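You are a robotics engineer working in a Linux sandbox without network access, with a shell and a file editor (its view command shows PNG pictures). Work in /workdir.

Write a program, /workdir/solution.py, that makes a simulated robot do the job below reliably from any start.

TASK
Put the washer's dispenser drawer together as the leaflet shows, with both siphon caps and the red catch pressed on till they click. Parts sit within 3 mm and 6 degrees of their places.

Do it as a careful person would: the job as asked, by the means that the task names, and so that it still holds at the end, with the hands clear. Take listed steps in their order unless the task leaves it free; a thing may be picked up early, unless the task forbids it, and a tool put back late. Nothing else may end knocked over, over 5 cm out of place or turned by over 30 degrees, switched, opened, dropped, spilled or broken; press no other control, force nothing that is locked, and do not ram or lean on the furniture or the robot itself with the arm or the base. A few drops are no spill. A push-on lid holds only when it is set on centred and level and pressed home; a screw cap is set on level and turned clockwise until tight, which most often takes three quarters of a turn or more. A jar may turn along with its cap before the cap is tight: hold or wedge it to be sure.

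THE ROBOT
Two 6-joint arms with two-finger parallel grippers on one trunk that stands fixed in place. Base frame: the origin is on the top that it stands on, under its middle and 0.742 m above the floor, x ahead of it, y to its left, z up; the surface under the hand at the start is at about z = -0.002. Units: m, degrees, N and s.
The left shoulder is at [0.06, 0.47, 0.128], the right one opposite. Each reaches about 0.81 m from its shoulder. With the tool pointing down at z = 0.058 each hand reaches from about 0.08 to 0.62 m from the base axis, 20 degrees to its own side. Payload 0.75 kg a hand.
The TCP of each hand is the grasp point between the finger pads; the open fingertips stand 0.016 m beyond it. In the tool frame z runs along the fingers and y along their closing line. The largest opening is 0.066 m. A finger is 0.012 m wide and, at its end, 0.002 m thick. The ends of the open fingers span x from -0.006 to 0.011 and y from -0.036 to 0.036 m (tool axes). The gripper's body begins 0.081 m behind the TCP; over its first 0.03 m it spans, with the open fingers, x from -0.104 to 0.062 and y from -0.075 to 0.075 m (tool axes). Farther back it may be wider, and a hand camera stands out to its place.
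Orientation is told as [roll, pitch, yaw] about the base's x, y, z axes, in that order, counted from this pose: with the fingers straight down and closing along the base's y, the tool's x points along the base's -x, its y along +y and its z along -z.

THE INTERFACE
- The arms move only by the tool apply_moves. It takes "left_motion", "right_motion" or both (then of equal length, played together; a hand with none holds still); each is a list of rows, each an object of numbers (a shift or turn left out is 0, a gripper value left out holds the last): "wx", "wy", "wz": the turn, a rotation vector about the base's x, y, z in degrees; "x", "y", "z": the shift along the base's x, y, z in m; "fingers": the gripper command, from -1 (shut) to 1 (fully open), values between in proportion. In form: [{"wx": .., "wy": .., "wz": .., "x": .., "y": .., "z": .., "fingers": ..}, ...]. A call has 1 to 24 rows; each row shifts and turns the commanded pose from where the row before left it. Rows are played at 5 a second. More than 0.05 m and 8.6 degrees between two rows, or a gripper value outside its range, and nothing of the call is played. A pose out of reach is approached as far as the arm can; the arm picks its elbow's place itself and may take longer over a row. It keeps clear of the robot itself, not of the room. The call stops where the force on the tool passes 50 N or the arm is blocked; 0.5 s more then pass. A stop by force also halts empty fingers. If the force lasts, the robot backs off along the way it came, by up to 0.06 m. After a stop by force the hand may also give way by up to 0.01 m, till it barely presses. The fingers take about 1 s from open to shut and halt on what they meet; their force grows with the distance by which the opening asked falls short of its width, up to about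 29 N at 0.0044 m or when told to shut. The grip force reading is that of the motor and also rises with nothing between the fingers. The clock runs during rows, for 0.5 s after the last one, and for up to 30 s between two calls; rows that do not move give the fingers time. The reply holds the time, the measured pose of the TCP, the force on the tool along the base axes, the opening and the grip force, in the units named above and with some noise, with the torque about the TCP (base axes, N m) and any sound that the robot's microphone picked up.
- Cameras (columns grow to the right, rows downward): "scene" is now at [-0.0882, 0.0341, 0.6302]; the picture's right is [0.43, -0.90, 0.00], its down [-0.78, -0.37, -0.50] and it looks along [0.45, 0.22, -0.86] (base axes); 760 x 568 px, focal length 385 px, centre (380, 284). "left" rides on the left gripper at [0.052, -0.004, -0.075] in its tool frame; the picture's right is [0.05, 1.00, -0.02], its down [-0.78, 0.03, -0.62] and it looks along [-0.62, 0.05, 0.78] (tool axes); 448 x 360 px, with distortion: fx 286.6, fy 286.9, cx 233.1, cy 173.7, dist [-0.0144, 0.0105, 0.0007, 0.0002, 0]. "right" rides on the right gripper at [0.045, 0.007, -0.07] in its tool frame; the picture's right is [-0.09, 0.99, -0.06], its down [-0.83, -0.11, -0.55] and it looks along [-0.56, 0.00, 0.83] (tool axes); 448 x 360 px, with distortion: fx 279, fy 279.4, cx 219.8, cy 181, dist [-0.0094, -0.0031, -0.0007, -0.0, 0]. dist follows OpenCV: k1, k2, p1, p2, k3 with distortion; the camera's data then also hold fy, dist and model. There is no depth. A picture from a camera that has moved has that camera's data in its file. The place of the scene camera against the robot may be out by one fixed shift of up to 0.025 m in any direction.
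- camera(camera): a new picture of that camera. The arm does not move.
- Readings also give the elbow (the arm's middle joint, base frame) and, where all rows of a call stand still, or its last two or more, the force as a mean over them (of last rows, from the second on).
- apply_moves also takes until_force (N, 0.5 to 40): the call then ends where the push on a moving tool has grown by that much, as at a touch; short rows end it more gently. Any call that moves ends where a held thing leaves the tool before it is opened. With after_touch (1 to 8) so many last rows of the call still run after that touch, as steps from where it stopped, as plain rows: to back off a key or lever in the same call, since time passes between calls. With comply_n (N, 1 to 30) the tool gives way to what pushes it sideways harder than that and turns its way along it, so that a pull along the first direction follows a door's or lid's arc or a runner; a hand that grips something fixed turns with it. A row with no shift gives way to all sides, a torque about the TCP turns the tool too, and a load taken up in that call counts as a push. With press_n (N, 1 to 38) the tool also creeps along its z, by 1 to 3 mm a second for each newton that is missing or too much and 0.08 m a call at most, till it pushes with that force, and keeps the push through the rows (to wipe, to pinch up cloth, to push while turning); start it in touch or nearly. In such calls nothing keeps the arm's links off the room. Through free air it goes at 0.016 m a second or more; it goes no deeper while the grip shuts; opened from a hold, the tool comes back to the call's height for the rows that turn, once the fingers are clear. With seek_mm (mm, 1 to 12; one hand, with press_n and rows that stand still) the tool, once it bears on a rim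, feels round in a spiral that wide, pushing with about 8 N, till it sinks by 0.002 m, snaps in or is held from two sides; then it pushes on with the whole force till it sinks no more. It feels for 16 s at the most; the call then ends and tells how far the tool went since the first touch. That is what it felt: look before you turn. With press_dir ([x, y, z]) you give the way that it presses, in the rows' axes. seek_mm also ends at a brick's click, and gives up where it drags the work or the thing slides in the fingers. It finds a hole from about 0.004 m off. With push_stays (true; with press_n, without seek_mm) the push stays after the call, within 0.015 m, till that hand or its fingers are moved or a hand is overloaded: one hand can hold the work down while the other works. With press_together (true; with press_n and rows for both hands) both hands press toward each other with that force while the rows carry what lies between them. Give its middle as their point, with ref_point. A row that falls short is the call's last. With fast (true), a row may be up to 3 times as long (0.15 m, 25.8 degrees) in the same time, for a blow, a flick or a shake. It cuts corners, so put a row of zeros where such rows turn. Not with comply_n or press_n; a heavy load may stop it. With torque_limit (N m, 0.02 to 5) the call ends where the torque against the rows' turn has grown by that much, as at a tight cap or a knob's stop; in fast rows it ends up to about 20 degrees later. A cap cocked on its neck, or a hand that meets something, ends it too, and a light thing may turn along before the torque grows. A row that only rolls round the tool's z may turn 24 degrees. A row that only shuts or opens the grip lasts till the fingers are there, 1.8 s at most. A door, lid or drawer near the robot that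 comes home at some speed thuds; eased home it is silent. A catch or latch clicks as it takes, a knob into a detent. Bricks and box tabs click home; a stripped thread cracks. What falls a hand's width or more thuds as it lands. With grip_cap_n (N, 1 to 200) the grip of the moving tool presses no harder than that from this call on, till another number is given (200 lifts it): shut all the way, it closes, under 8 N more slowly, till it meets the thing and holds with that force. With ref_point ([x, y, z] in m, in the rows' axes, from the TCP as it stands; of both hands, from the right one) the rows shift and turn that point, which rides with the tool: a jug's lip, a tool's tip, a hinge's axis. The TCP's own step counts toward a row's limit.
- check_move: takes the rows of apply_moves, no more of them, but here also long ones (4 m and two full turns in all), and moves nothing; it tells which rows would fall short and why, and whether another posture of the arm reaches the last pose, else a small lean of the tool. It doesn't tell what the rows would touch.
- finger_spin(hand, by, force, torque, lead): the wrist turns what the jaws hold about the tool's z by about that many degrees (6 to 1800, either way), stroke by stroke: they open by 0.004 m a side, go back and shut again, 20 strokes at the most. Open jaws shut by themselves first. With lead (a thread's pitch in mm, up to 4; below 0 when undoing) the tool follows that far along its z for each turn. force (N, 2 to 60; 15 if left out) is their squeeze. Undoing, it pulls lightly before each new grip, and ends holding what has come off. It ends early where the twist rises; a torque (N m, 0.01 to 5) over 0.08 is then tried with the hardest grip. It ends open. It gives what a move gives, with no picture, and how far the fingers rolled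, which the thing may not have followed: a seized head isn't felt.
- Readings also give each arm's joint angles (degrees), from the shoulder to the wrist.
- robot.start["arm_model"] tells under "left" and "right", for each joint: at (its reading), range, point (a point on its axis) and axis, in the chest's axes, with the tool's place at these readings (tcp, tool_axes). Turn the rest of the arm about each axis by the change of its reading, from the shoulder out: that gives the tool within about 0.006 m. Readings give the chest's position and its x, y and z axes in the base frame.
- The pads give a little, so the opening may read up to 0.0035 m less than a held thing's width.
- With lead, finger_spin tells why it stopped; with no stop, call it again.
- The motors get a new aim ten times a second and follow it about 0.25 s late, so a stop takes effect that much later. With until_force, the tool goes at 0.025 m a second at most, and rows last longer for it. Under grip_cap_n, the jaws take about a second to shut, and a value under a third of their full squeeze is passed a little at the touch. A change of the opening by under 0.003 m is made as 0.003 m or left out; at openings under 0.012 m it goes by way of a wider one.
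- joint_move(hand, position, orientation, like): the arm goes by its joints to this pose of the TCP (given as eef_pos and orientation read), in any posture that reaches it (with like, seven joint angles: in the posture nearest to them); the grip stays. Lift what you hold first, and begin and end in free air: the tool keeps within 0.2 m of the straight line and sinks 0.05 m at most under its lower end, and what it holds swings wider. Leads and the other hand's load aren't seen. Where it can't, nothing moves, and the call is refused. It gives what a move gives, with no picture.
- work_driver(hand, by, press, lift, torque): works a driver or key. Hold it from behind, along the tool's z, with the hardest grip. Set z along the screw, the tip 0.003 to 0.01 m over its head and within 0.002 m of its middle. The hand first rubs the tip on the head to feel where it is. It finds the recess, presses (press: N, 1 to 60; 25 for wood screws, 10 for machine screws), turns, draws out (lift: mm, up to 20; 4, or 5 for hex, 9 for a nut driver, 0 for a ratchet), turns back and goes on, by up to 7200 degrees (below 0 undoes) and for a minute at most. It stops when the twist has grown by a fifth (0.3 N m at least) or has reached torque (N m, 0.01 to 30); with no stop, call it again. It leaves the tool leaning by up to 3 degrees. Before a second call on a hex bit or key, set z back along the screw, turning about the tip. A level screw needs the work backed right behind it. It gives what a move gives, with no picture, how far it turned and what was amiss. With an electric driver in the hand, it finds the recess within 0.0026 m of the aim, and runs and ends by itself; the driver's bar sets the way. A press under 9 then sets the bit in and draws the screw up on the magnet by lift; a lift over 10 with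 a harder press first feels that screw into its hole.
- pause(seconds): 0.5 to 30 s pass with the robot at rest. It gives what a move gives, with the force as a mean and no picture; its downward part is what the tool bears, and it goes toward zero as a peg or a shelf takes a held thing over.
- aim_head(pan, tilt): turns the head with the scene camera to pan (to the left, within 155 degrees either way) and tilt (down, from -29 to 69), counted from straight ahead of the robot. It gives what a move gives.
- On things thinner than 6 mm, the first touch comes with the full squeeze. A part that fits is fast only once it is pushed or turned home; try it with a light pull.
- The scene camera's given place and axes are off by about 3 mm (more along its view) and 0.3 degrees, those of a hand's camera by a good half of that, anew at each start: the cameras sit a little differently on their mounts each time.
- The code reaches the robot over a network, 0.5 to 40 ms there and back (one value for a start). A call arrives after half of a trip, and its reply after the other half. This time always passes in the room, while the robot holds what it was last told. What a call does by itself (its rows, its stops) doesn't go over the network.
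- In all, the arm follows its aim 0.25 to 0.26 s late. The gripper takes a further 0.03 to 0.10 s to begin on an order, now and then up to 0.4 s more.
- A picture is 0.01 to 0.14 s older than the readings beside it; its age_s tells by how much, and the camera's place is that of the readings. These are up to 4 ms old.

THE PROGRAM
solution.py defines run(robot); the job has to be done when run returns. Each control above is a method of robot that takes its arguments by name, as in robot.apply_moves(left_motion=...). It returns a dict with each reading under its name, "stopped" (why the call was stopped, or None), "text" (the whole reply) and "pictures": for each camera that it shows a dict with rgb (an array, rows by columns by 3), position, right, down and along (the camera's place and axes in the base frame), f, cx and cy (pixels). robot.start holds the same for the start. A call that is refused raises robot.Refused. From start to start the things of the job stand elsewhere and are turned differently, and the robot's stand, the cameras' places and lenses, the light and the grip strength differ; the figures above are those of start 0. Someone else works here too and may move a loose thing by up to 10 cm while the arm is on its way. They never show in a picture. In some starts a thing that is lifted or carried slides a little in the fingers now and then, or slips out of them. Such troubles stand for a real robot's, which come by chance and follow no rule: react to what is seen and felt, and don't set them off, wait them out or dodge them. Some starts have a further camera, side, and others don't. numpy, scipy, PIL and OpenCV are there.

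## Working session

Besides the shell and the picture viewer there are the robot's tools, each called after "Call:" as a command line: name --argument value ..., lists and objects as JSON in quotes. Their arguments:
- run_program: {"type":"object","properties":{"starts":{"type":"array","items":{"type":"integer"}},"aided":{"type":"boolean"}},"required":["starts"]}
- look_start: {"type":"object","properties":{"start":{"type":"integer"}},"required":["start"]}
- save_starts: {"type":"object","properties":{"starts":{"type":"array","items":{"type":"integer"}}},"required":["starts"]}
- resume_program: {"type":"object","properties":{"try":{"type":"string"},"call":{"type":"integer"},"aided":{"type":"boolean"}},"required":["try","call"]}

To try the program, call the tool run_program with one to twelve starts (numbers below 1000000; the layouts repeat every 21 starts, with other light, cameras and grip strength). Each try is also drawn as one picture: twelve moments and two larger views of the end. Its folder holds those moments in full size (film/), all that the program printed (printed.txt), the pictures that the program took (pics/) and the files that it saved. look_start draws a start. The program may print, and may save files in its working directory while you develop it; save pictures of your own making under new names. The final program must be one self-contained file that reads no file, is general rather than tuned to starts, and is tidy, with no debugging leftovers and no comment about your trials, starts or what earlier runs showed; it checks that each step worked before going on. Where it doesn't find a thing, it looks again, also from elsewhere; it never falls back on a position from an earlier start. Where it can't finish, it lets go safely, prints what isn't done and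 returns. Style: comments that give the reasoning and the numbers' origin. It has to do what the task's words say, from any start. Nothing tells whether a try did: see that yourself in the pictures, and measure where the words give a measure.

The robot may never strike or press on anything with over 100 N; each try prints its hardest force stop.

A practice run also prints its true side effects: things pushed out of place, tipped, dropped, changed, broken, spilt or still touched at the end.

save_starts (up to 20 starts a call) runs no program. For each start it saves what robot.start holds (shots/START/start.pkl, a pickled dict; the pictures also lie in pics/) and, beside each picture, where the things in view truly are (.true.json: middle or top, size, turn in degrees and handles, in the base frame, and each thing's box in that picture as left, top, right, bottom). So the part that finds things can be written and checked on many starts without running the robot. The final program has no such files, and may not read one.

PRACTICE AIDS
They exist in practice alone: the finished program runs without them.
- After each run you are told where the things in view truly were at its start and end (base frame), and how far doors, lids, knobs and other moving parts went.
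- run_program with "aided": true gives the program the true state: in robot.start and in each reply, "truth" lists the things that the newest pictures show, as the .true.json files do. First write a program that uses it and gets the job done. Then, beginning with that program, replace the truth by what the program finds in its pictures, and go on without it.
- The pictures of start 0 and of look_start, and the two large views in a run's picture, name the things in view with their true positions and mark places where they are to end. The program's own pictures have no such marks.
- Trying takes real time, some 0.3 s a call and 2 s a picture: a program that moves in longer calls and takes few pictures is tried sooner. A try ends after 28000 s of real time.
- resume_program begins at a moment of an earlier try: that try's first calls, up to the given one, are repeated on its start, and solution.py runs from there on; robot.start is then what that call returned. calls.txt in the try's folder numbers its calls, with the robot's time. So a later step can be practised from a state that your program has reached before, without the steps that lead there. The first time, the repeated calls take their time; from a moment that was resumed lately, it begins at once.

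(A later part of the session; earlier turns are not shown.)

```bash
cd /workdir && cat src/k_task.py
```

```text
# ----------------------------------------------------------------------------------------
# The job
# ----------------------------------------------------------------------------------------

# Points of the table whose pictures together cover what each hand reaches.
SURVEY = {"left": [(0.33, 0.5), (0.36, 0.3), (0.38, 0.1), (0.18, 0.08), (0.1, 0.26)],
          "right": [(0.33, -0.5), (0.33, -0.3), (0.38, -0.08), (0.25, 0.1), (0.12, -0.17)]}
FARTHER = [(0.2, -0.33), (0.05, -0.12), (0.05, 0.14), (0.2, 0.35), (0.2, 0.62), (0.38, -0.5)]


class Job:
    def __init__(self, robot):
        self.world = World(robot)
        self.parked = set()
        self.done = []          # the steps that are finished
        self.sought = set()     # things that a whole search hasn't found
        self.carry = None       # how the part in hand is held, and where it goes
        self.home = None        # where the drawer stood when it was found
        self.snaps = 0          # how many snaps had been heard when the part was picked up
        self.presses = 0        # how often the fingertips have pressed it since
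        self.jammed = False     # whether it wouldn't go in as it is held now

    # Moving about

    def clear_for(self, arm):
        for other in self.world.arms:
            if other is not arm:
                self.park(other)

    def go(self, arm, T):
        self.clear_for(arm)
        self.travel(arm, T)

    def park(self, arm):
        if arm not in self.parked:
            self.travel(arm, pose(FINGERS_DOWN, arm.chain.shoulder + [0.22, 0, 0.12]))
            self.parked.add(arm)

    def space_for(self, arm):
        world, space = self.world, Space(self.world)
        for other in world.arms:
            if other is not arm and other not in self.parked:
                space.add_arm(other, [world.corners(thing) for thing in world.things if thing.holder is other])
        return space

    def travel(self, arm, T):
        """Rise clear, cross over, and come down on T."""
        self.parked.discard(arm)
        space, points, load = self.space_for(arm), hand_points(arm, arm.width), self.world.held_by(arm)
        if load:
            points = np.vstack([points, apply(load.pose, load.model.shape.points * self.world.scale)])

        def clear_over(U):
            for _ in range(8):
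                higher = shifted(U, 0.015 * UP)
                if space.gap(apply(U, points), 16 * MM) > 22 * MM or arm.strain(arm.joints_for(higher)) == math.inf:
                    break
                U = higher
            return U

        start, end = clear_over(arm.tool()), clear_over(T)
        if arm.joints_for(end) is None:
            raise Trouble("a pose is out of reach")
        if start[2, 3] > arm.tool()[2, 3]:
            arm.move(start)
        arm.follow(route(arm, arm.joints_for(end), space, points, 0.025 if load else 0.035))
        if end is not T:
            arm.move(T)

    # Finding things

    def view_of(self, target, distance, tilts=(20, 10, 0, -10), arms=None, dislike=lambda way: 0):
        """Take a picture of a point. `dislike` is a cost on the direction that it is seen from."""
        world, space = self.world, Space(self.world)
        options = [(cost + dislike(-(arm.tool(q) @ arm.mount())[:3, 2]) + (arm in self.parked)
                    + 3 * bool(world.held_by(arm)), arm, q)
                   for arm in arms or world.arms for cost, q in viewpoints(arm, space, target, distance, tilts)]
        for _, arm, q in sorted(options, key=lambda option: option[0])[:6]:
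            self.clear_for(arm)
            if arm.reaches(arm.tool(q)):
                self.go(arm, arm.tool(q))
                if arm.width < 0.06 and not world.held_by(arm):
                    arm.fingers(OPEN)
                return world.look(arm)
        return None

    def post_onlooker(self, holder):
        """Bring the other hand's camera to where it sees a held part along the line between the
        pads, about which it may have swivelled; if it can, from across the drawer."""
        arm = next(other for other in self.world.arms if other is not holder)
        space, options = self.space_for(arm), []
        target = self.world.middle(self.world.held_by(holder)) - 0.03 * UP
        abreast, across = np.cross(holder.tool()[:3, 1], UP), unit(self.world.middle(self.world["drawer"]) - target)
        room = Space(self.world)
        for distance in (0.26, 0.32, 0.38, 0.45):
            for cost, q in viewpoints(arm, space, target, distance, (-20, -10, -30, -40)):
                way = -(arm.tool(q) @ arm.mount())[:3, 2]
                if room.gap(target + np.outer(np.linspace(0.1, distance, 20), way), 30 * MM) > 0.04:
                    options.append((cost + 25 * distance + 16 * (way @ abreast) ** 2 - 2 * way @ across, q))
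        for _, q in sorted(options, key=lambda option: option[0])[:6]:
            if arm.reaches(arm.tool(q)):
                self.travel(arm, arm.tool(q))
                arm.fingers(OPEN)
                return arm
        return None

    def survey(self):
        world, views = self.world, []
        for arm in world.arms:
            for place in SURVEY[arm.hand]:
                view = self.view_of(np.r_[place, 0], 0.38, arms=[arm])
                if view and not any(earlier.arm is arm for earlier in views):
                    for width in (0.02, 0.04, OPEN):
                        arm.fingers(width)
                        world.find_fingers(arm, world.picture(arm), arm.width)
                views += [view] * bool(view)
        for thing in world.things:
            self.identify(thing, views)
        world.bare[:] = False
        for view in views:
            world.note_bare(view)
        return True

    def identify(self, thing, views):
        """Look for a thing in these pictures: at its seat, on its stand, or on the table."""
        world = self.world
        for step in STEPS:
            if step.name == thing.name and thing.handled and world[step.ground].pose is not None:
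                seats = [pose(None, step.seat * world.scale + rise * MM * UP) for rise in (0, 5)]
                world.find_on(thing, world[step.ground], seats, spread_of((1.5, 1.5, 3), 3), views)
        if thing.pose is None and thing.model is GATE and world["block"].pose is not None:
            # It stands in the block's slot or on the ledge beside that.
            places = [pose(None, np.array([x, y, 5]) * MM * world.scale)
                      for x in (-10, 0, 10) for y in (-17, 0, 17)]
            world.find_on(thing, world["block"], places, spread_of((4, 4, 0.5), 3), views)
        if thing.pose is None:
            world.find(thing, views)

    def locate(self, thing):
        """Make sure of a thing's place and of which way round it is; search if it isn't there."""
        if thing.pose is not None and (thing.checked or self.inspect(thing)):
            return True
        places = [np.r_[place, 0] for place in FARTHER + SURVEY["left"] + SURVEY["right"]]
        if thing.last_seen is not None:
            near = np.r_[thing.last_seen[:2], 0]
            places = [near] + sorted(places, key=lambda place: np.linalg.norm(place - near))
        # A second search looks from nearer and lower down.
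        distance, tilts = (0.27, (0, 15, -10, 30)) if thing in self.sought else (0.33, (20, 35, 5, -10))
        for place in places:
            view = self.view_of(place, distance, tilts)
            if view:
                self.world.note_bare(view)
                self.identify(thing, [view])
                if thing.pose is not None and self.inspect(thing):
                    return True
        return False

    def take_stock(self, step):
        """Know where everything is, since the rest has to be steered round as well."""
        world = self.world
        for thing in world.things:
            if thing.holder and thing.holder.width < 0.3 * self.carry.grip.width:
                world.lose(thing)
            fitted = next((other for other in self.done if other.name == thing.name), None)
            needed = thing.name in ("drawer", step.name)
            if fitted and thing.pose is None:
                world.put(thing, self.seat_of(fitted), spread_of(1, 1), on=world[fitted.ground])
            if fitted or thing.holder or thing in self.sought and not needed:
                continue
            if needed or thing.doubted or thing.pose is None:
                thing.checked &= not thing.doubted
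                if self.locate(thing):
                    thing.doubted = False
                    self.sought.discard(thing)
                elif thing in self.sought:
                    raise Impossible("the %s can't be found" % thing.name)
                else:
                    self.sought.add(thing)
                    raise Trouble("the %s hasn't been found yet" % thing.name)
        if self.home is None or not DRAWER.alike(self.home, world["drawer"].pose, 0.05, 30 * DEG):
            self.home = world["drawer"].pose

    def inspect(self, thing):
        """Close pictures from different sides, till they agree with the estimate and tell its ends."""
        world, shape, ways = self.world, thing.model.shape, []
        distance = 0.12 + 0.6 * np.linalg.norm(shape.high - shape.low)
        for _ in range(4):
            in_doubt = thing.model.two_ended and thing.on is None and thing.lead < 1
            # The catch's ends differ in their faces, the fascia's sides likewise.
            telling = thing.pose[:3, 2 if thing.model is CATCH else 1] * in_doubt

            def dislike(way):
                return sum(4 * max(way @ other, 0) ** 4 for other in ways) - 6 * min(abs(way @ telling), 0.7)

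            view = self.view_of(world.middle(thing), distance, (15, 0, 30, -15), dislike=dislike)
            if view is None or thing.pose is None:
                break
            ways.append(-view.camera()[:3, 2])
            thing.checked |= thing in view.fits and view.fits[thing].support > 0.65
            if thing.checked and (thing.lead >= 1 or not in_doubt):
                break
        if not thing.checked:
            world.lose(thing)
        return thing.checked

    @staticmethod
    def confirm(thing, view):
        """If this picture takes in the thing's place, it has to show the thing there."""
        if thing in view.missed:
            thing.doubted = True
            raise Trouble("the %s isn't where it was" % thing.name)

    # Handling them

    def seat_of(self, step):
        return self.world[step.ground].pose @ pose(None, step.seat * self.world.scale)

    def at_seat(self, step, mm, degrees):
        thing = self.world[step.name]
        return thing.on is self.world[step.ground] \
            and thing.model.alike(thing.pose, self.seat_of(step), mm * MM, degrees * DEG)

    def snapped(self):
        return sum(arm.snaps for arm in self.world.arms) > self.snaps

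    def choose(self, step):
        """The next carry whose ends the robot agrees to reach."""
        world, thing, seat = self.world, self.world[step.name], self.seat_of(step)
        planner = Planner(world, step)
        for _ in range(10):
            if thing.holder:
                carry = planner.plan(seat, self.carry.grip.as_held(thing.pose), not self.jammed) \
                    or planner.plan(seat, self.carry.grip) or planner.plan_set_down(self.carry.grip)
            else:
                carry = planner.plan(seat)
            if carry is None:
                break
            ends = [] if carry.goal is None else [carry.goal if carry.is_stop else seat @ carry.goal]
            ends += [] if thing.holder else [thing.pose @ carry.twin]
            self.clear_for(carry.arm)
            if all(carry.arm.reaches(T @ carry.grip.tool(world.scale)) for T in ends):
                return carry
        thing.doubted = thing.holder is None
        raise Trouble("no grip takes the %s to its place" % step.name)

    def grasp(self, thing, carry):
        """Close the jaws on a thing, looking at it twice on the way in."""
        world, arm, planned = self.world, carry.arm, thing.pose
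        opening = carry.grip.opening(world.scale, PICK_SPARE)

        def aim(back):
            if not thing.model.alike(thing.pose, planned, 12 * MM, 12 * DEG):
                raise Trouble("the %s lies otherwise than planned" % thing.name)
            return thing.pose @ carry.twin @ carry.grip.tool(world.scale, back)

        self.go(arm, aim(0.045))
        arm.fingers(opening)
        self.confirm(thing, world.look(arm))
        arm.move(aim(0.025))
        self.confirm(thing, world.look(arm))
        for back in (0.016, 0.008, 0.003, 0):
            arm.move(aim(back), free=back > 0)
        arm.fingers(0)
        width = carry.grip.width * world.scale
        widest = opening if isinstance(carry.grip, Scoop) else width + 2.5 * MM
        if not max(width - 4.5 * MM, 0.3 * width) < arm.width < widest:
            arm.fingers(opening)
            arm.move(aim(0.04), free=False)
            thing.doubted = True
            raise Trouble("the grip on the %s missed" % thing.name)

    def pick(self, thing, carry):
        world, arm = self.world, carry.arm
        self.grasp(thing, carry)
        # The jaws centre the part and square it to themselves; the other errors stay.
        wanted, pinched = inverse(carry.grip.tool(world.scale)), pose(None, carry.grip.point * world.scale)
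        off = difference(inverse(arm.tool()) @ thing.pose @ carry.twin @ pinched, wanted @ pinched)
        held = nudged(pose(None, PAD), off * [1, 0, 1, 0, 1, 0]) @ shifted(wanted, -PAD)
        about = lever(held[:3, 3] - PAD)
        world.put(thing, held, about @ spread_of((1.2, 0.7, 1.2), (1.5, 2.5, 1.5)) @ about.T, holder=arm)
        thing.handled, self.jammed = True, False
        self.snaps, self.presses = sum(each.snaps for each in world.arms), 0
        arm.move(shifted(arm.tool(), 0.035 * UP), 0.008, free=False)
        world.look(arm)

    def release(self, carry):
        arm = carry.arm
        arm.push(arm.tool(), 0)  # a tool that still pushed would lunge when it lets go
        arm.fingers(carry.grip.opening(self.world.scale, DROP_SPARE))
        arm.move(shifted(arm.tool(), 0.03 * UP), 0.008, free=False)
        self.world.look(arm)

    def slide_drawer(self, carry):
        world, drawer, arm = self.world, self.world["drawer"], carry.arm
        self.grasp(drawer, carry)
        before = arm.tool()
        try:
            arm.move(carry.goal @ inverse(drawer.pose) @ before, 0.004, free=False)
        finally:
            for thing in world.load_of(drawer):
                thing.pose = arm.tool() @ inverse(before) @ thing.pose
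            world.loosen(drawer, spread_of(3, (1, 1, 3)))
            drawer.checked = False
            self.release(carry)

    def stand_up(self, thing, carry):
        world, arm = self.world, carry.arm
        self.grasp(thing, carry)
        parts, tools = zip(*raising(world, carry.grip, thing.pose))
        thing.doubted = True
        try:
            for T in tools[2::2]:
                arm.move(T, 0.006, free=False)
            world.put(thing, parts[-1], spread_of((4, 4, 0.5), (0.5, 0.5, 4)))
        finally:
            self.release(carry)

    def set_down(self, thing, carry):
        world = self.world
        descent = Descent(world, thing, lambda: carry.goal, 0)
        self.go(carry.arm, descent.aim(0.025))
        world.look(carry.arm)
        carry.arm.move(descent.aim(6 * MM))
        if not descent.sink():
            world.bare &= np.linalg.norm(MAP_XY - world.middle(thing)[:2], axis=2) > 0.03
            raise Trouble("something is in the way under the %s" % thing.name)
        world.put(thing, carry.arm.tool() @ thing.pose, spread_of((3, 3, 1), (1.5, 1.5, 4)))
        self.release(carry)

    def insert(self, step, carry):
        world, thing, arm, drawer = self.world, self.world[step.name], carry.arm, self.world["drawer"]
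        descent = Descent(world, thing, lambda: self.seat_of(step) @ carry.goal, step.mouth * world.scale)
        self.go(arm, descent.aim(descent.mouth + 0.025))
        if step.watched:
            descent.onlooker = self.post_onlooker(arm)
        # Where the pictures err by more than the play, a millimetre to one side finds the way in.
        for offset in [(0, 0)] * 3 + [(0, 0.8), (0, -0.8), (1, 0), (-1, 0), (0, 1.6), (0, -1.6)]:
            descent.offset = np.r_[offset, 0] * MM + step.sidles
            self.confirm(drawer, descent.look())
            if np.linalg.norm(difference(inverse(thing.pose), carry.grip.tool(world.scale))[3:]) > 15 * DEG:
                raise Trouble("the %s has swivelled in the fingers" % step.name)
            arm.move(descent.aim(descent.mouth + 0.011))
            self.confirm(drawer, descent.look())
            descent.centre(step.play)
            if step.sidles.any():
                arrived = descent.feel_in(-2 * step.sidles) and descent.sink(guided=True)
            else:
                arrived = descent.sink() or self.snapped()
            world.loosen(drawer, spread_of((1, 1, 0), (0, 0, 0.5)))
            if arrived:
                break
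            arm.move(shifted(arm.tool(), (descent.mouth + 0.02 - descent.miss()[2]) * UP), 0.008, free=False)
        else:
            self.jammed = True
            raise Trouble("the %s doesn't go in" % step.name)
        if step.clicks and not self.snapped():
            bear_down(arm, 15)  # with more, the part would slide between the pads
        world.put(thing, arm.tool() @ thing.pose, spread_of((1.5, 1.5, 2.5), 2), on=world[step.ground])
        self.release(carry)

    def press(self, step):
        """Push a part home with the shut fingertips."""
        world, thing = self.world, self.world[step.name]
        planner, options = Planner(world, step), []

        def aim(rotation, tip, rise):
            top = apply(thing.pose, [0, 0, thing.model.shape.high[2] * world.scale])
            return pose(rotation, top + rise * UP - rotation @ tip)

        for arm, yaw, (lean, cost) in itertools.product(world.arms, range(0, 360, 15), FROM_ABOVE):
            way = turn_z(yaw * DEG) @ FINGERS_DOWN @ turn_y(lean * DEG), np.array([4.5 - 5 * np.sign(lean), 0, 16.5]) * MM
            cost += planner.cost(arm, [aim(*way, 0), aim(*way, 0.025)], 0) + 2 * (arm in self.parked)
            if cost < math.inf:
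                options.append((cost + 0.3 * np.abs(arm.joints_for(aim(*way, 0)) - arm.q).max(), arm, way))
        self.presses += 1
        if not options:
            raise Trouble("no hand gets at the %s" % step.name)
        _, arm, way = min(options, key=lambda option: option[0])
        self.go(arm, aim(*way, 0.025))
        self.confirm(world["drawer"], world.look(arm))
        arm.fingers(0)
        for rise in (12, 7, 3, 0):
            arm.move(aim(*way, rise * MM), free=rise > 0)
        bear_down(arm, 40)  # push fits take up to 28 N, and friction hides some
        arm.move(aim(*way, 0.025), free=False)
        arm.fingers(0.05)
        world.loosen(thing, spread_of((0.5, 0.5, 3), 1))
        world.look(arm)

    def advance(self, step):
        """Do the next thing that this step needs. True once there is nothing left to do."""
        world, thing = self.world, self.world[step.name]
        if step.clicks and thing.on is world[step.ground] and self.snapped():
            return True
        self.take_stock(step)
        if self.at_seat(step, 4.5, 10) and (not step.clicks or self.presses >= 2):
            return True
        if step.clicks and self.at_seat(step, 9, 12) and self.presses < 2:
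            self.press(step)
            return False
        slide = None if thing.holder else plan_slide(world, step, self.seat_of(step), self.home)
        if slide:
            self.slide_drawer(slide)
            return False
        self.carry = self.choose(step)
        if self.carry.goal is None:
            self.stand_up(thing, self.carry)
            return False
        if not thing.holder:
            self.pick(thing, self.carry)
        if self.carry.is_stop:
            self.set_down(thing, self.carry)
        else:
            self.insert(step, self.carry)
        return False

    def finish(self):
        """Put down whatever is still in a hand, and take both hands away."""
        for step in STEPS:
            thing = self.world[step.name]
            if thing.holder and thing.holder.width > 0.3 * self.carry.grip.width:
                carry = Planner(self.world, step).plan_set_down(self.carry.grip)
                if carry:
                    self.set_down(thing, carry)
        for arm in self.world.arms:
            self.park(arm)
        return True


def persist(action, tries):
    """Repeat an action until it reports that it is finished."""
    for _ in range(tries):
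        try:
            if action():
                return
        except Trouble as trouble:
            print("Trying again:", trouble)
    raise Impossible("%d tries weren't enough" % tries)


def run(robot):
    job = Job(robot)
    try:
        persist(job.survey, 3)
        for step in STEPS:
            persist(functools.partial(job.advance, step), 16)
            job.done.append(step)
    except Impossible as reason:
        print("Not fitted (%s): %s" % (reason, ", ".join(step.name for step in STEPS if step not in job.done)))
    try:
        persist(job.finish, 3)
    except Impossible:
        print("The hands couldn't be taken clear.")
```

```bash
cd /workdir && cat src/c_models.py src/h_space.py && cat tmp/t1.py && cat exp/fas.py && cat exp/dev.py && cat build.sh
```

```text
# ----------------------------------------------------------------------------------------
# The parts. Measures are millimetres at nominal size, read off the parts' edges in close
# pictures. Each frame has its origin in the middle of the part's foot and z up when fitted.
# ----------------------------------------------------------------------------------------

# Weights on red, green and blue that make a part of that colour brighter than its ground.
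PAINTS = {
    "white": [(0.55, -0.1, 0.55), (0.8, -1.6, 0.8)],
    "orange": [(1.0, -0.45, -0.35), (0.7, 0.0, -0.9)],
    "blue": [(-0.55, -0.25, 1.0), (-0.9, 0.0, 0.6)],
    "wood": [(1.0, -0.45, -0.35)],
    "grey": [(0.8, -1.6, 0.8), (-0.55, -0.4, -0.15), (0.1, 0.35, 0.55), (-0.9, 0.0, 0.9)],
    "black": [(-0.2, -0.7, -0.2)],
}


class Model:
    """`lit` is how much the edges of top faces count against the outline, `faint` how much all
    other edges do; `fold` is the symmetry about z."""

    def __init__(self, solids, spacing, colour, lit, fold=1, rests=(np.eye(3),), two_ended=False, faint=0.15):
        self.shape = Shape(solids, spacing)
        self.colour, self.paints, self.lit, self.faint = colour, np.float32(PAINTS[colour]), lit, faint
        self.twins = [pose(turn_z(2 * math.pi * k / fold)) for k in range(fold)]
        self.rests, self.two_ended = list(rests), two_ended or fold == 1

    def alike(self, A, B, shift, angle):
        """Whether two poses of the part differ by less than that, symmetry aside."""
        apart = np.linalg.norm(apply(A, self.shape.middle) - apply(B, self.shape.middle))
        turned = A[:3, :3].T @ B[:3, :3]
        if len(self.twins) > 4:
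            return apart < shift and turned[2, 2] > math.cos(angle)
        return apart < shift and max(np.trace(turned @ twin[:3, :3]) for twin in self.twins) > 1 + 2 * math.cos(angle)

    def resting(self, rotation, place, floor, scale):
        """The pose with this rotation that has its middle over `place` and touches the floor."""
        low = (self.shape.corners @ rotation[2]).min() * scale
        middle = rotation @ self.shape.middle * scale
        return pose(rotation, [place[0] - middle[0], place[1] - middle[1], floor - low])


def drawer_model():
    bays = [((-61, 4), (-83.5, 90.5)), ((7, 61), (-83.5, 0.5)),
            ((7, 61), (3.5, 57.5)), ((7, 61), (60.5, 90.5))]
    tray = [block(64, (-86.5, 93.5), (0, 36), bevel=(1.3, 0))]
    tray += [block(x, y, (4, 36)) for x, y in bays]
    front = block(64, (-86.5, -83.5), (36, 56))
    plate = block(37.8, (-93.5, -90.5), (8, 50), 4, 1)
    neck = block(30, (-90.5, -86.5), (8, 46))
    post = block((20.9, 47.1), (67.5, 83.5), (4, 30), 7.8)
    tongue = block((25.3, 42.7), (71.6, 79.4), (30, 41), 3.7, 2, (0, 1))
    ribs = [block(x, y, (4, 36)) for x in ((-61, -57), (0, 4))
            for y in ((17.9, 20.5), (26.5, 29.1))]
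    return Model([tray] + [[part] for part in [front, plate, neck, post, tongue] + ribs],
                 5, "white", 0.7)


def insert_model(half_length, colour, fold):
    cup = [block(26.2, half_length, (0, 46), 6, 2, (2.5, 0)), block(23, half_length - 3.2, (3, 46), 3)]
    return Model([cup, [rod(4.9, (3, 36), (0, 1.8))]], 4, colour, 0.6, fold,
                 [np.eye(3), turn_x(90 * DEG), turn_y(90 * DEG), turn_x(180 * DEG)])


def cap_model(colour):
    # Lying, a cap leans by 4 degrees, because its head is thicker than its tube.
    return Model([[rod(9, (0, 42)), rod(6, (0, 30))], [rod(12, (42, 54), (0, 1.5))]],
                 3, colour, 0.15, 24, [turn_y(86 * DEG), np.eye(3), turn_x(180 * DEG)], True)


DRAWER = drawer_model()
SOFTENER_INSERT, BLEACH_INSERT = insert_model(41.2, "blue", 2), insert_model(26.2, "orange", 4)
SOFTENER_CAP, BLEACH_CAP = cap_model("blue"), cap_model("orange")
CATCH = Model([[block(14, 9, (0, 22), 8.9, 2, (0, 1)), block(9.6, 5, (0, 12), 4.5)]],
              2, "orange", 0.15, 2, [turn_x(90 * DEG), np.eye(3), turn_x(180 * DEG)], True)
GATE = Model([[np.vstack([block(29.2, 1.35, (0, 3))[:4], block(32, 1.35, (3.3, 32.2))])],
              [block(14, 3.85, (32.2, 51.7), 1.5)]],
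             2, "grey", 0, 2, [turn_x(87 * DEG), np.eye(3)], faint=0.4)
GATE.shape.length[(GATE.shape.normals[..., 2].min(1) < -0.9) & (GATE.shape.points[:, 2] > 30 * MM)] *= 0.1
BLOCK = Model([[block(45, 25, (0, 5))], [block(45, (2.5, 14), (5, 19.5))],
               [block(45, (-14, -2.5), (5, 19.5))]], 4, "wood", 0.3, 2)
FASCIA = Model([[block(75, (-8.4, 5.6), (0, 69), 3, 2, (1, 2))],
                [block(40, (-13.4, -8.4), (16, 24), 1.5, 0)],
                [block((30.7, 44), (5.6, 12.8), (0, 45))], [block((-44, -30.7), (5.6, 12.8), (0, 45))],
                [block(44, (5.6, 12.8), (45, 50.5))]],
               3, "white", 0.4, 1, [np.eye(3), turn_x(-90 * DEG), turn_x(95 * DEG)], faint=0.5)

# A finger in the tool's frame with the jaws shut: a wedge that thins towards its tip.
FINGER_END = np.array([(x, y, 16.5) for x in (-0.5, 9.5) for y in (0, 1.6)] + [
    (-19.4, 5.2, -35.5), (19.5, 5.2, -35.5), (-14, 18.7, -21.5), (16.9, 18.7, -21.5)]) * MM
FINGER_ROOT = np.vstack([block((-14, 17), (4, 19), (-62, -21.5)),
                         block((-19, 20), (5, 45), (-62, -50))]) * MM
# The finger rail, the big camera on the -x side, and the gripper's motor up to the wrist.
HAND_BODY = [block(16, 75, (-100, -72)) * MM, block((-100, -50), 28, (-135, -96)) * MM,
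             block((-60, 35), 35, (-230, -95)) * MM]
PAD = np.array([4.5, 0, 12]) * MM  # the middle of what the fingertips pinch


def finger_solids(width, parts=(FINGER_END, FINGER_ROOT)):
    return [(part + [0, width / 2, 0]) * [1, side, 1] for side in (1, -1) for part in parts]


def hand_solids(width):
    return finger_solids(width) + HAND_BODY


def fingertip_model(width):
    model = Model([[part / MM] for part in finger_solids(width, [FINGER_END])], 2, "black", 0.1)
    model.shape.length *= np.where(model.shape.points[:, 2] > -8 * MM, 1, 0.05)
    return model


# ----------------------------------------------------------------------------------------
# Free space and routes
# ----------------------------------------------------------------------------------------

def skin(corners, spacing):
    """Points along all the lines between a small solid's corners."""
    points = np.vstack([np.linspace(a, b, int(np.linalg.norm(b - a) / spacing) + 2)
                        for a, b in itertools.combinations(corners, 2)])
    kept = np.unique((points / spacing).round(), axis=0, return_index=True)[1]
    return np.vstack([corners, points[kept]])


FINGER_SKIN = np.vstack([skin(FINGER_END, 6 * MM), skin(FINGER_ROOT[8:], 15 * MM)])
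BODY_SKIN = np.vstack([skin(box, 18 * MM) for box in HAND_BODY])


def hand_points(arm, width):
    camera = block(10, 10, (-17, 3)) * MM + arm.bracket[:3, 3]
    return np.vstack(finger_solids(width, [FINGER_SKIN]) + [BODY_SKIN, camera])


class Space:
    """A height map of the table and what stands on it, but for the things `without`."""

    # The head's post leans back from the base frame's origin.
    POST_FOOT, POST_WAY, POST_RADIUS = np.array([0, 0, 0.12]), unit([-0.3, 0, 1]), 0.028

    def __init__(self, world, without=()):
        self.floor = world.table
        self.top = world.unknown_heights() + np.float32(world.table)
        stands = [((0, 0), 0.055, 0.075), ((0, 0), 0.037, 0.135)]
        stands += [(arm.chain.shoulder[:2], 0.065, 0.16) for arm in world.arms]
        for place, radius, height in stands:
            self._raise(rod(radius / MM, (0, height / MM)) * MM + np.r_[place, 0], [])
        for arm in world.arms:  # the robot keeps its hands out of this box round an arm's foot
            self._raise(block(104, 104, (0, 85)) * MM + arm.chain.shoulder * [1, 1, 0], [])
        for thing in world.things:
            if thing.pose is not None and thing.holder is None and thing not in without:
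                for solid in thing.model.shape.parts:
                    corners = [apply(thing.pose, part * world.scale) for part in solid]
                    self._raise(corners[0], corners[1:] if thing.pose[2, 2] > 0.99 else [])
        self._grown = {}

    def add_arm(self, arm, load):
        """Count another arm's hand and forearm, and the corners of its load, as obstacles."""
        elbow, wrist = arm.chain.frames(arm.q)[1][2:4]
        forearm = np.vstack([joint + block(30, 30, 30) * MM for joint in (elbow, wrist)])
        for corners in [apply(arm.tool(), box) for box in HAND_BODY] + [forearm] + load:
            self._raise(corners, [])

    def _raise(self, corners, hollows):
        layer = np.full_like(self.top, -1)
        for part, height in [(corners, corners[:, 2].max())] + [(h, h[:, 2].min()) for h in hollows]:
            cv2.fillConvexPoly(layer, cv2.convexHull(cells_of(part)), float(height))
        np.maximum(self.top, layer, self.top)

    def heights(self, points, margin):
        """The highest thing within `margin` of each point, seen from above."""
        if margin not in self._grown:
            disc = cv2.getStructuringElement(cv2.MORPH_ELLIPSE, (2 * round(margin / CELL) + 1,) * 2)
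            self._grown[margin] = cv2.dilate(self.top, disc)
        cells = cells_of(points).clip(0, MAP_SIZE - 1)
        return self._grown[margin][cells[:, 1], cells[:, 0]]

    def gap(self, points, margin):
        """The least height of points over everything that is within `margin` beside them."""
        post = np.linalg.norm(np.cross(points - self.POST_FOOT, self.POST_WAY), axis=1).min()
        return min((points[:, 2] - self.heights(points, margin)).min(), post - self.POST_RADIUS)


def joint_line(arm, a, b, step):
    """Joint readings from a to b, about `step` of the tool's way apart and slower at both ends."""
    poses = [arm.chain.tool(q) for q in np.linspace(a, b, 7)]
    ways = np.array([difference(T, U) for T, U in zip(poses[1:], poses)])
    rows = max(np.linalg.norm(ways[:, :3], axis=1).sum() / step,
               np.linalg.norm(ways[:, 3:], axis=1).sum() / (6 * DEG), np.abs(b - a).max() / (7 * DEG))
    t = np.linspace(0, 1, int(rows) + 3)[1:]
    return list(a + np.outer(t - 0.06 * np.sin(2 * math.pi * t), b - a))


def drawn_in(arm, q, rise, reach):
    """The posture with the wrist higher and at most `reach` from the shoulder."""
    T, points, _ = arm.chain.frames(q)
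    wrist = points[3] + rise * UP - arm.chain.shoulder
    out = np.linalg.norm(wrist[:2])
    wrist[:2] *= min(1, math.sqrt(max(reach ** 2 - wrist[2] ** 2, 0.2 ** 2)) / out)
    result = arm.chain.joints(shifted(T, arm.chain.shoulder + wrist - points[3]), q)
    if result is None:
        return q
    return result if arm.strain(result) < 3 else np.r_[result[:3], q[3:]]


def route(arm, goal, space, points, step):
    """The lowest of a few arched ways to `goal` that keeps these points of the tool clear."""
    def gap(q):
        return space.gap(apply(arm.tool(q), points), 16 * MM)

    wanted = min(22 * MM, gap(arm.q) - 2 * MM, gap(goal) - 2 * MM)
    tight = []
    for rise, reach in [(0, 1), (0.04, 0.59), (0.1, 0.58), (0.1, 0.45), (0.2, 0.5), (0.12, 0.3)]:
        stops = [arm.q, goal]
        if rise:
            stops[1:1] = [drawn_in(arm, q, rise, reach) for q in stops]
        path = [q for a, b in zip(stops, stops[1:]) for q in joint_line(arm, a, b, step)]
        least = min(map(gap, path + list((np.array(path[1:]) + path[:-1]) / 2)))
        if least >= wanted and not any(arm.refusals(path)):
            return path
        if min(wanted, 0) - 0.01 < least < wanted:
            tight.append((least, path))
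    for _, path in sorted(tight, key=lambda option: -option[0]):
        if not any(arm.refusals(path)):
            return path
    arm.barred.append(goal)
    raise Trouble("there is no clear way for the %s arm" % arm.hand)


def viewpoints(arm, space, target, distance, tilts):
    """Clear postures, with their costs, from which the hand's camera looks at a point.

    The camera is aimed some 35 degrees off the fingers, so a tilt of 35 looks straight down.
    """
    mount, points = arm.mount(), hand_points(arm, OPEN)
    for yaw, (rank, tilt) in itertools.product(range(0, 360, 20), enumerate(tilts)):
        rotation = turn_z(yaw * DEG) @ FINGERS_DOWN @ turn_y(tilt * DEG)
        T = pose(rotation, target - rotation @ (mount[:3, 3] + mount[:3, 2] * distance))
        q = arm.joints_for(T)
        if arm.strain(q) < 5 and space.gap(apply(T, points), 16 * MM) > 18 * MM:
            yield arm.strain(q) + 0.6 * rank + 0.3 * np.abs(q - arm.q).max(), q
from bare import *
for r in ('18_6','18_15','13_2','17_9'):
    R=Run(r);b=surveyed(R)[0].bare;C=sorted(k for k in R.snap if k!='chk');c=next(c for c in C[::-1] if R.snap[c]['things'][1][0] is not None and 'fascia panel' in R.truth(c));w=R.world(c);w.bare=b;th=w['fascia'];t=R.truth(c)['fascia panel']
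    print(r,w.middle(th),heading(th.pose[:3,0])/DEG,th.pose[2,:3],th.lead,t['centre'],t['yaw'])
    o=[];T0=th.pose;t0=time.time()
    for rest in FASCIA.rests[1:]:
      for yaw in range(0,360,45):
        th.pose=FASCIA.resting(turn_z(yaw*DEG)@rest,t['centre'],w.table,w.scale);k=Planner(w,STEPS[-1]).plan_raising()
        o.append('-' if k is None else k.arm.hand[0]+('stop' if k.is_stop else 'UP'))
    print(o,time.time()-t0)

def tlog(job,tag):
    T={t['name']:t for t in job.world.robot.camera(camera=job.carry.arm.hand).get('truth') or []}
    if 'fascia panel' in T and 'dispenser drawer' in T:
        A,B=T['fascia panel'],T['dispenser drawer'];s=job.world.scale
        e=((np.array(A['centre'])-B['centre'])@turn_z(B['yaw']*DEG))/MM-np.array((0,-100.2,9.7))*s
        log('   TRUE',tag,r1(e,1),'yaw',wrapped(A['yaw']-B['yaw'],360),'tilt',A['tilt'],'drawer',B['centre'],B['yaw'],B['tilt'])
def _run(robot):
    job=Job(robot);job.survey();step=STEPS[-1];w=job.world;th=w['fascia'];res=[]
    def insert(step,carry):
        arm=carry.arm;s=w.scale
        d=Descent(w,th,lambda:job.seat_of(step),step.mouth*s)
        job.go(arm,d.aim(d.mouth+.025))
        d.onlooker=job.post_onlooker(arm,job.seat_of(step));log('ONLOOKER',d.onlooker and r1(apply(inverse(job.seat_of(step))@d.onlooker.tool(),d.onlooker.mount()[:3,3])))
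        for method in (0,0,2,-2,0):
            log('TRIAL',method);d.offset=step.sidles+[method*MM,0,0]
            d.look();arm.move(d.aim(d.mouth+.011));d.look()
            d.centre(step.play);tlog(job,'centred');d.sidle(-2*step.sidles);tlog(job,'wall')
            n=NOW['call'];d.wriggle();n=NOW['call']-n
            tlog(job,'end')
            res.append('%.0f/%d'%(d.miss()[2]/MM/s,n))
            w.loosen(w['drawer'],spread_of((1.5,1.5,0),(0,0,1)))
            arm.move(shifted(arm.tool(),(d.mouth+.025-d.miss()[2])*UP),.008,free=False)
        raise Impossible(str(res))
    job.insert=insert;job.sought=set(w.things[2:])
    try: persist(functools.partial(job.advance,step),5)
    except Impossible as e: print(e)

import pickle,time,traceback
LOGF=None;NOW=dict(call=0,t=0,truth=None);REC=[];CHK=[];TRUE={}
def log(*a): LOGF.write('[%d %.0fs] '%(NOW['call'],NOW['t'])+' '.join(map(str,a))+'\n');LOGF.flush()
def r1(v,k=1e3): return '('+' '.join('%.1f'%(x*k) for x in np.ravel(v))+')'
def short(n): return {'softener insert':'sI','bleach insert':'bI','softener cap':'sC','bleach cap':'bC'}.get(n,n)
class Spy:
    def __init__(s,r): s.r=r;s.start=r.start;s.Refused=r.Refused
    def apply_moves(s,**k):
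        NOW['call']+=1;r=s.r.apply_moves(**k);NOW['t']=r['t'];h=[x[:-7] for x in k if x.endswith('_motion')][0]
        REC.append(('move',k,{a:b for a,b in r.items() if a!='pictures'}))
        extra=[l for l in r['text'].split('\n') if l and not l.startswith(('t:','left_','right_','chest','head ','left joints','right joints'))]
        if r['stopped'] or extra: log('  TEXT',r['stopped'],extra)
        return r
    def check_move(s,**k):
        r=s.r.check_move(**k);CHK.append(r['text'])
        if 'short' in r['text']: log('  CHECK',r['text'][:130])
        return r
    def camera(s,**k):
        NOW['call']+=1;r=s.r.camera(**k);NOW['truth']=r.get('truth');TRUE.update({t['name']:t for t in r.get('truth') or []});d=dict(r['pictures'][k['camera']]);d['rgb']=cv2.imencode('.png',d['rgb'])[1]
        REC.append(('camera',k,d,r.get('truth')));return r
def wrap(cls,name,before=None,after=None):
    f=getattr(cls,name)
    def g(*a,**k):
        if before: before(*a,**k)
        r=f(*a,**k)
        if after: after(r,*a,**k)
        return r
    setattr(cls,name,g)
def overlay(w,v,name):
    z=2;im=cv2.resize(v.picture.rgb[:,:,::-1],None,fx=z,fy=z,interpolation=cv2.INTER_CUBIC)
    for th in w.things:
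        if th.pose is None: continue
        G=w.expect(v,th)[0];o=Outline(v.picture,th.model,w.scale,G,w.in_front(v,th,G))
        for q in o.uv: cv2.circle(im,tuple((((q+.5)*z-.5)*16).round().astype(int).tolist()),16,(255,0,255) if th in v.fits else (0,255,255),-1,cv2.LINE_AA,4)
    cv2.imwrite(name,im)
def after_look(v,w,arm,**k):
    v.call=NOW['call'];log('  look',arm.hand[0],' '.join('%s %.2f/%d/%.0f'%(short(t.name),f.support,f.evidence,f.surprise) for t,f in v.fits.items()),'MISSED %s'%[t.name for t in v.missed] if v.missed else '')
    if w.placed(): overlay(w,v,'v%03d.jpg'%NOW['call'])
SNAP={}
def before_look(w,arm,**k):
    SNAP[NOW['call']+1]=dict(hand=arm.hand,arms=[(a.errors.copy(),a.q.copy(),a.width) for a in w.arms],scale=w.scale,table=w.table,cov=w.cov.copy(),things=[(t.pose,t.holder and t.holder.hand,t.on and t.on.name,t.lead) for t in w.things])
wrap(World,'look',before_look,after_look)
wrap(World,'lose',lambda w,t:t.pose is not None and log('  lose',t.name))
CTX={}
def after_play(r,a,rows,**k):
    c=CTX.get('f')
    if c:
        try: log('    ',c(a),'F',r1(a.force,1),'w %.1f'%(a.width*1e3))
        except Exception: pass
wrap(Arm,'_play',after=after_play)
def rel(A,B):
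    D=inverse(B)@A;return r1(D[:3,3])+r1(turn_vector(D[:3,:3]),1/DEG)
def b_pick(j,th,c):
    arm,g,tw=c[:3]
    log('PICK',th.name,arm.hand,'lean %.0f'%(math.atan2(g.rotation[2,0],-g.rotation[2,2])/DEG),'at',r1(j.world.middle(th)),'lead %.1f'%th.lead,'s %.3f table %.1f'%(j.world.scale,j.world.table*1e3),'expect w %.1f'%(g.width*j.world.scale*1e3))
    CTX['f']=lambda a:'in hand '+rel(inverse(th.pose),g.tool(j.world.scale)) if th.holder else rel(a.tool(),th.pose@tw@g.tool(j.world.scale));CTX['g']=g
def b_lower(d,w,th,seat,mouth):
    log('LOWER',th.name,'to',r1(seat()[:3,3]),'mouth %.1f'%(mouth*1e3));CTX['f']=lambda a:rel(a.tool()@th.pose,seat())+' hand'+rel(inverse(th.pose),CTX['g'].tool(w.scale))
def b_press(j,st,*a):
    log('PRESS',st.name);th=j.world[st.name];CTX['f']=lambda a:r1(apply(inverse(j.seat_of(st))@a.tool(),[.0045,0,.0165])-[0,0,th.model.shape.high[2]*j.world.scale])
def b_adv(j,st):
    CTX['f']=None;th=j.world[st.name]
    log('STEP',st.name,rel(th.pose,j.seat_of(st)) if th.pose is not None and th.on is j.world[st.ground] else '')
wrap(Job,'grasp',b_pick);wrap(Descent,'__init__',b_lower);wrap(Descent,'sink',lambda d,**k:log('sink'),lambda r,d,**k:log('SUNK',r,r1(d.miss())));wrap(Job,'press',b_press);wrap(Job,'advance',b_adv)
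wrap(Job,'release',lambda *a:CTX.update(f=None));wrap(Job,'inspect',lambda j,t:log('INSPECT',t.name,'%.1f'%t.lead))
wrap(Job,'post_onlooker',after=lambda r,j,h:log('ONLOOKER',r and r1(apply(inverse(j.world.held_by(h).in_room())@r.tool(),r.mount()[:3,3]))))
wrap(Trouble,'__init__',lambda s,m:log('TROUBLE',m))
wrap(Job,'identify',after=lambda r,j,t,v:log('found',t.name,None if t.pose is None else r1(j.world.middle(t))+' up %.2f lead %.1f n %d'%(t.pose[2,2],t.lead,sum(t in x.fits for x in v))))
def verdict(robot):
    for c in('left','right','scene'): TRUE.update({t['name']:t for t in robot.camera(camera=c).get('truth') or []})
    if 'dispenser drawer' not in TRUE: return
    D=TRUE['dispenser drawer'];s=sum(D['size'])/.371;o=[];C=lambda t:np.array(t.get('centre',t.get('middle')))
    for n,p,f in(('liquid gate',(-28.5,23.5,2),180),('release catch',(34,75.5,14),180),('bleach insert',(34,30.5,-1),90),('softener insert',(34,-41.5,-1),180),('bleach siphon cap',(34,30.5,11.5),1),('softener siphon cap',(34,-41.5,11.5),1),('fascia panel',(0,-100.2,9.7),360)):
        t=TRUE.get(n)
        if not t: o.append(n+' ?');continue
        e=(C(t)-C(D))@turn_z(D['yaw']*DEG)/MM-np.array(p)*s;a=wrapped(t['yaw']-D['yaw'],f);log('END',n,r1(e,1),'%.0f'%a,t.get('tilt'))
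        if np.linalg.norm(e)>2.6 or abs(a)>4 or (t.get('tilt') or 0)>4: o.append(n+r1(e,1)+'%.0f tilt %s'%(a,t.get('tilt')))
    print('VERDICT',len(o) if len(o)>3 else o or 'ok')
_run=run
def run(robot):
    global LOGF
    LOGF=open('log.txt','w');NOW.update(call=0,t=0);REC.clear();CHK.clear();TRUE.clear();SNAP.clear();t=time.process_time()
    try: _run(Spy(robot))
    except Exception: print(traceback.format_exc()[-700:]);log(traceback.format_exc())
    print('snaps',sum('snap' in e[2]['text'] for e in REC if e[0]=='move'),'thuds',sum('thud' in e[2]['text'] for e in REC if e[0]=='move'))
    if 'truth' in robot.start: verdict(robot)
    log('END cpu %.0f'%(time.process_time()-t));SNAP['chk']=CHK;pickle.dump((robot.start,REC,SNAP),open('rec.pkl','wb'))
#!/bin/bash
cd /workdir; cat src/*.py $@ > solution.py; python -m py_compile solution.py && wc -l solution.py
```

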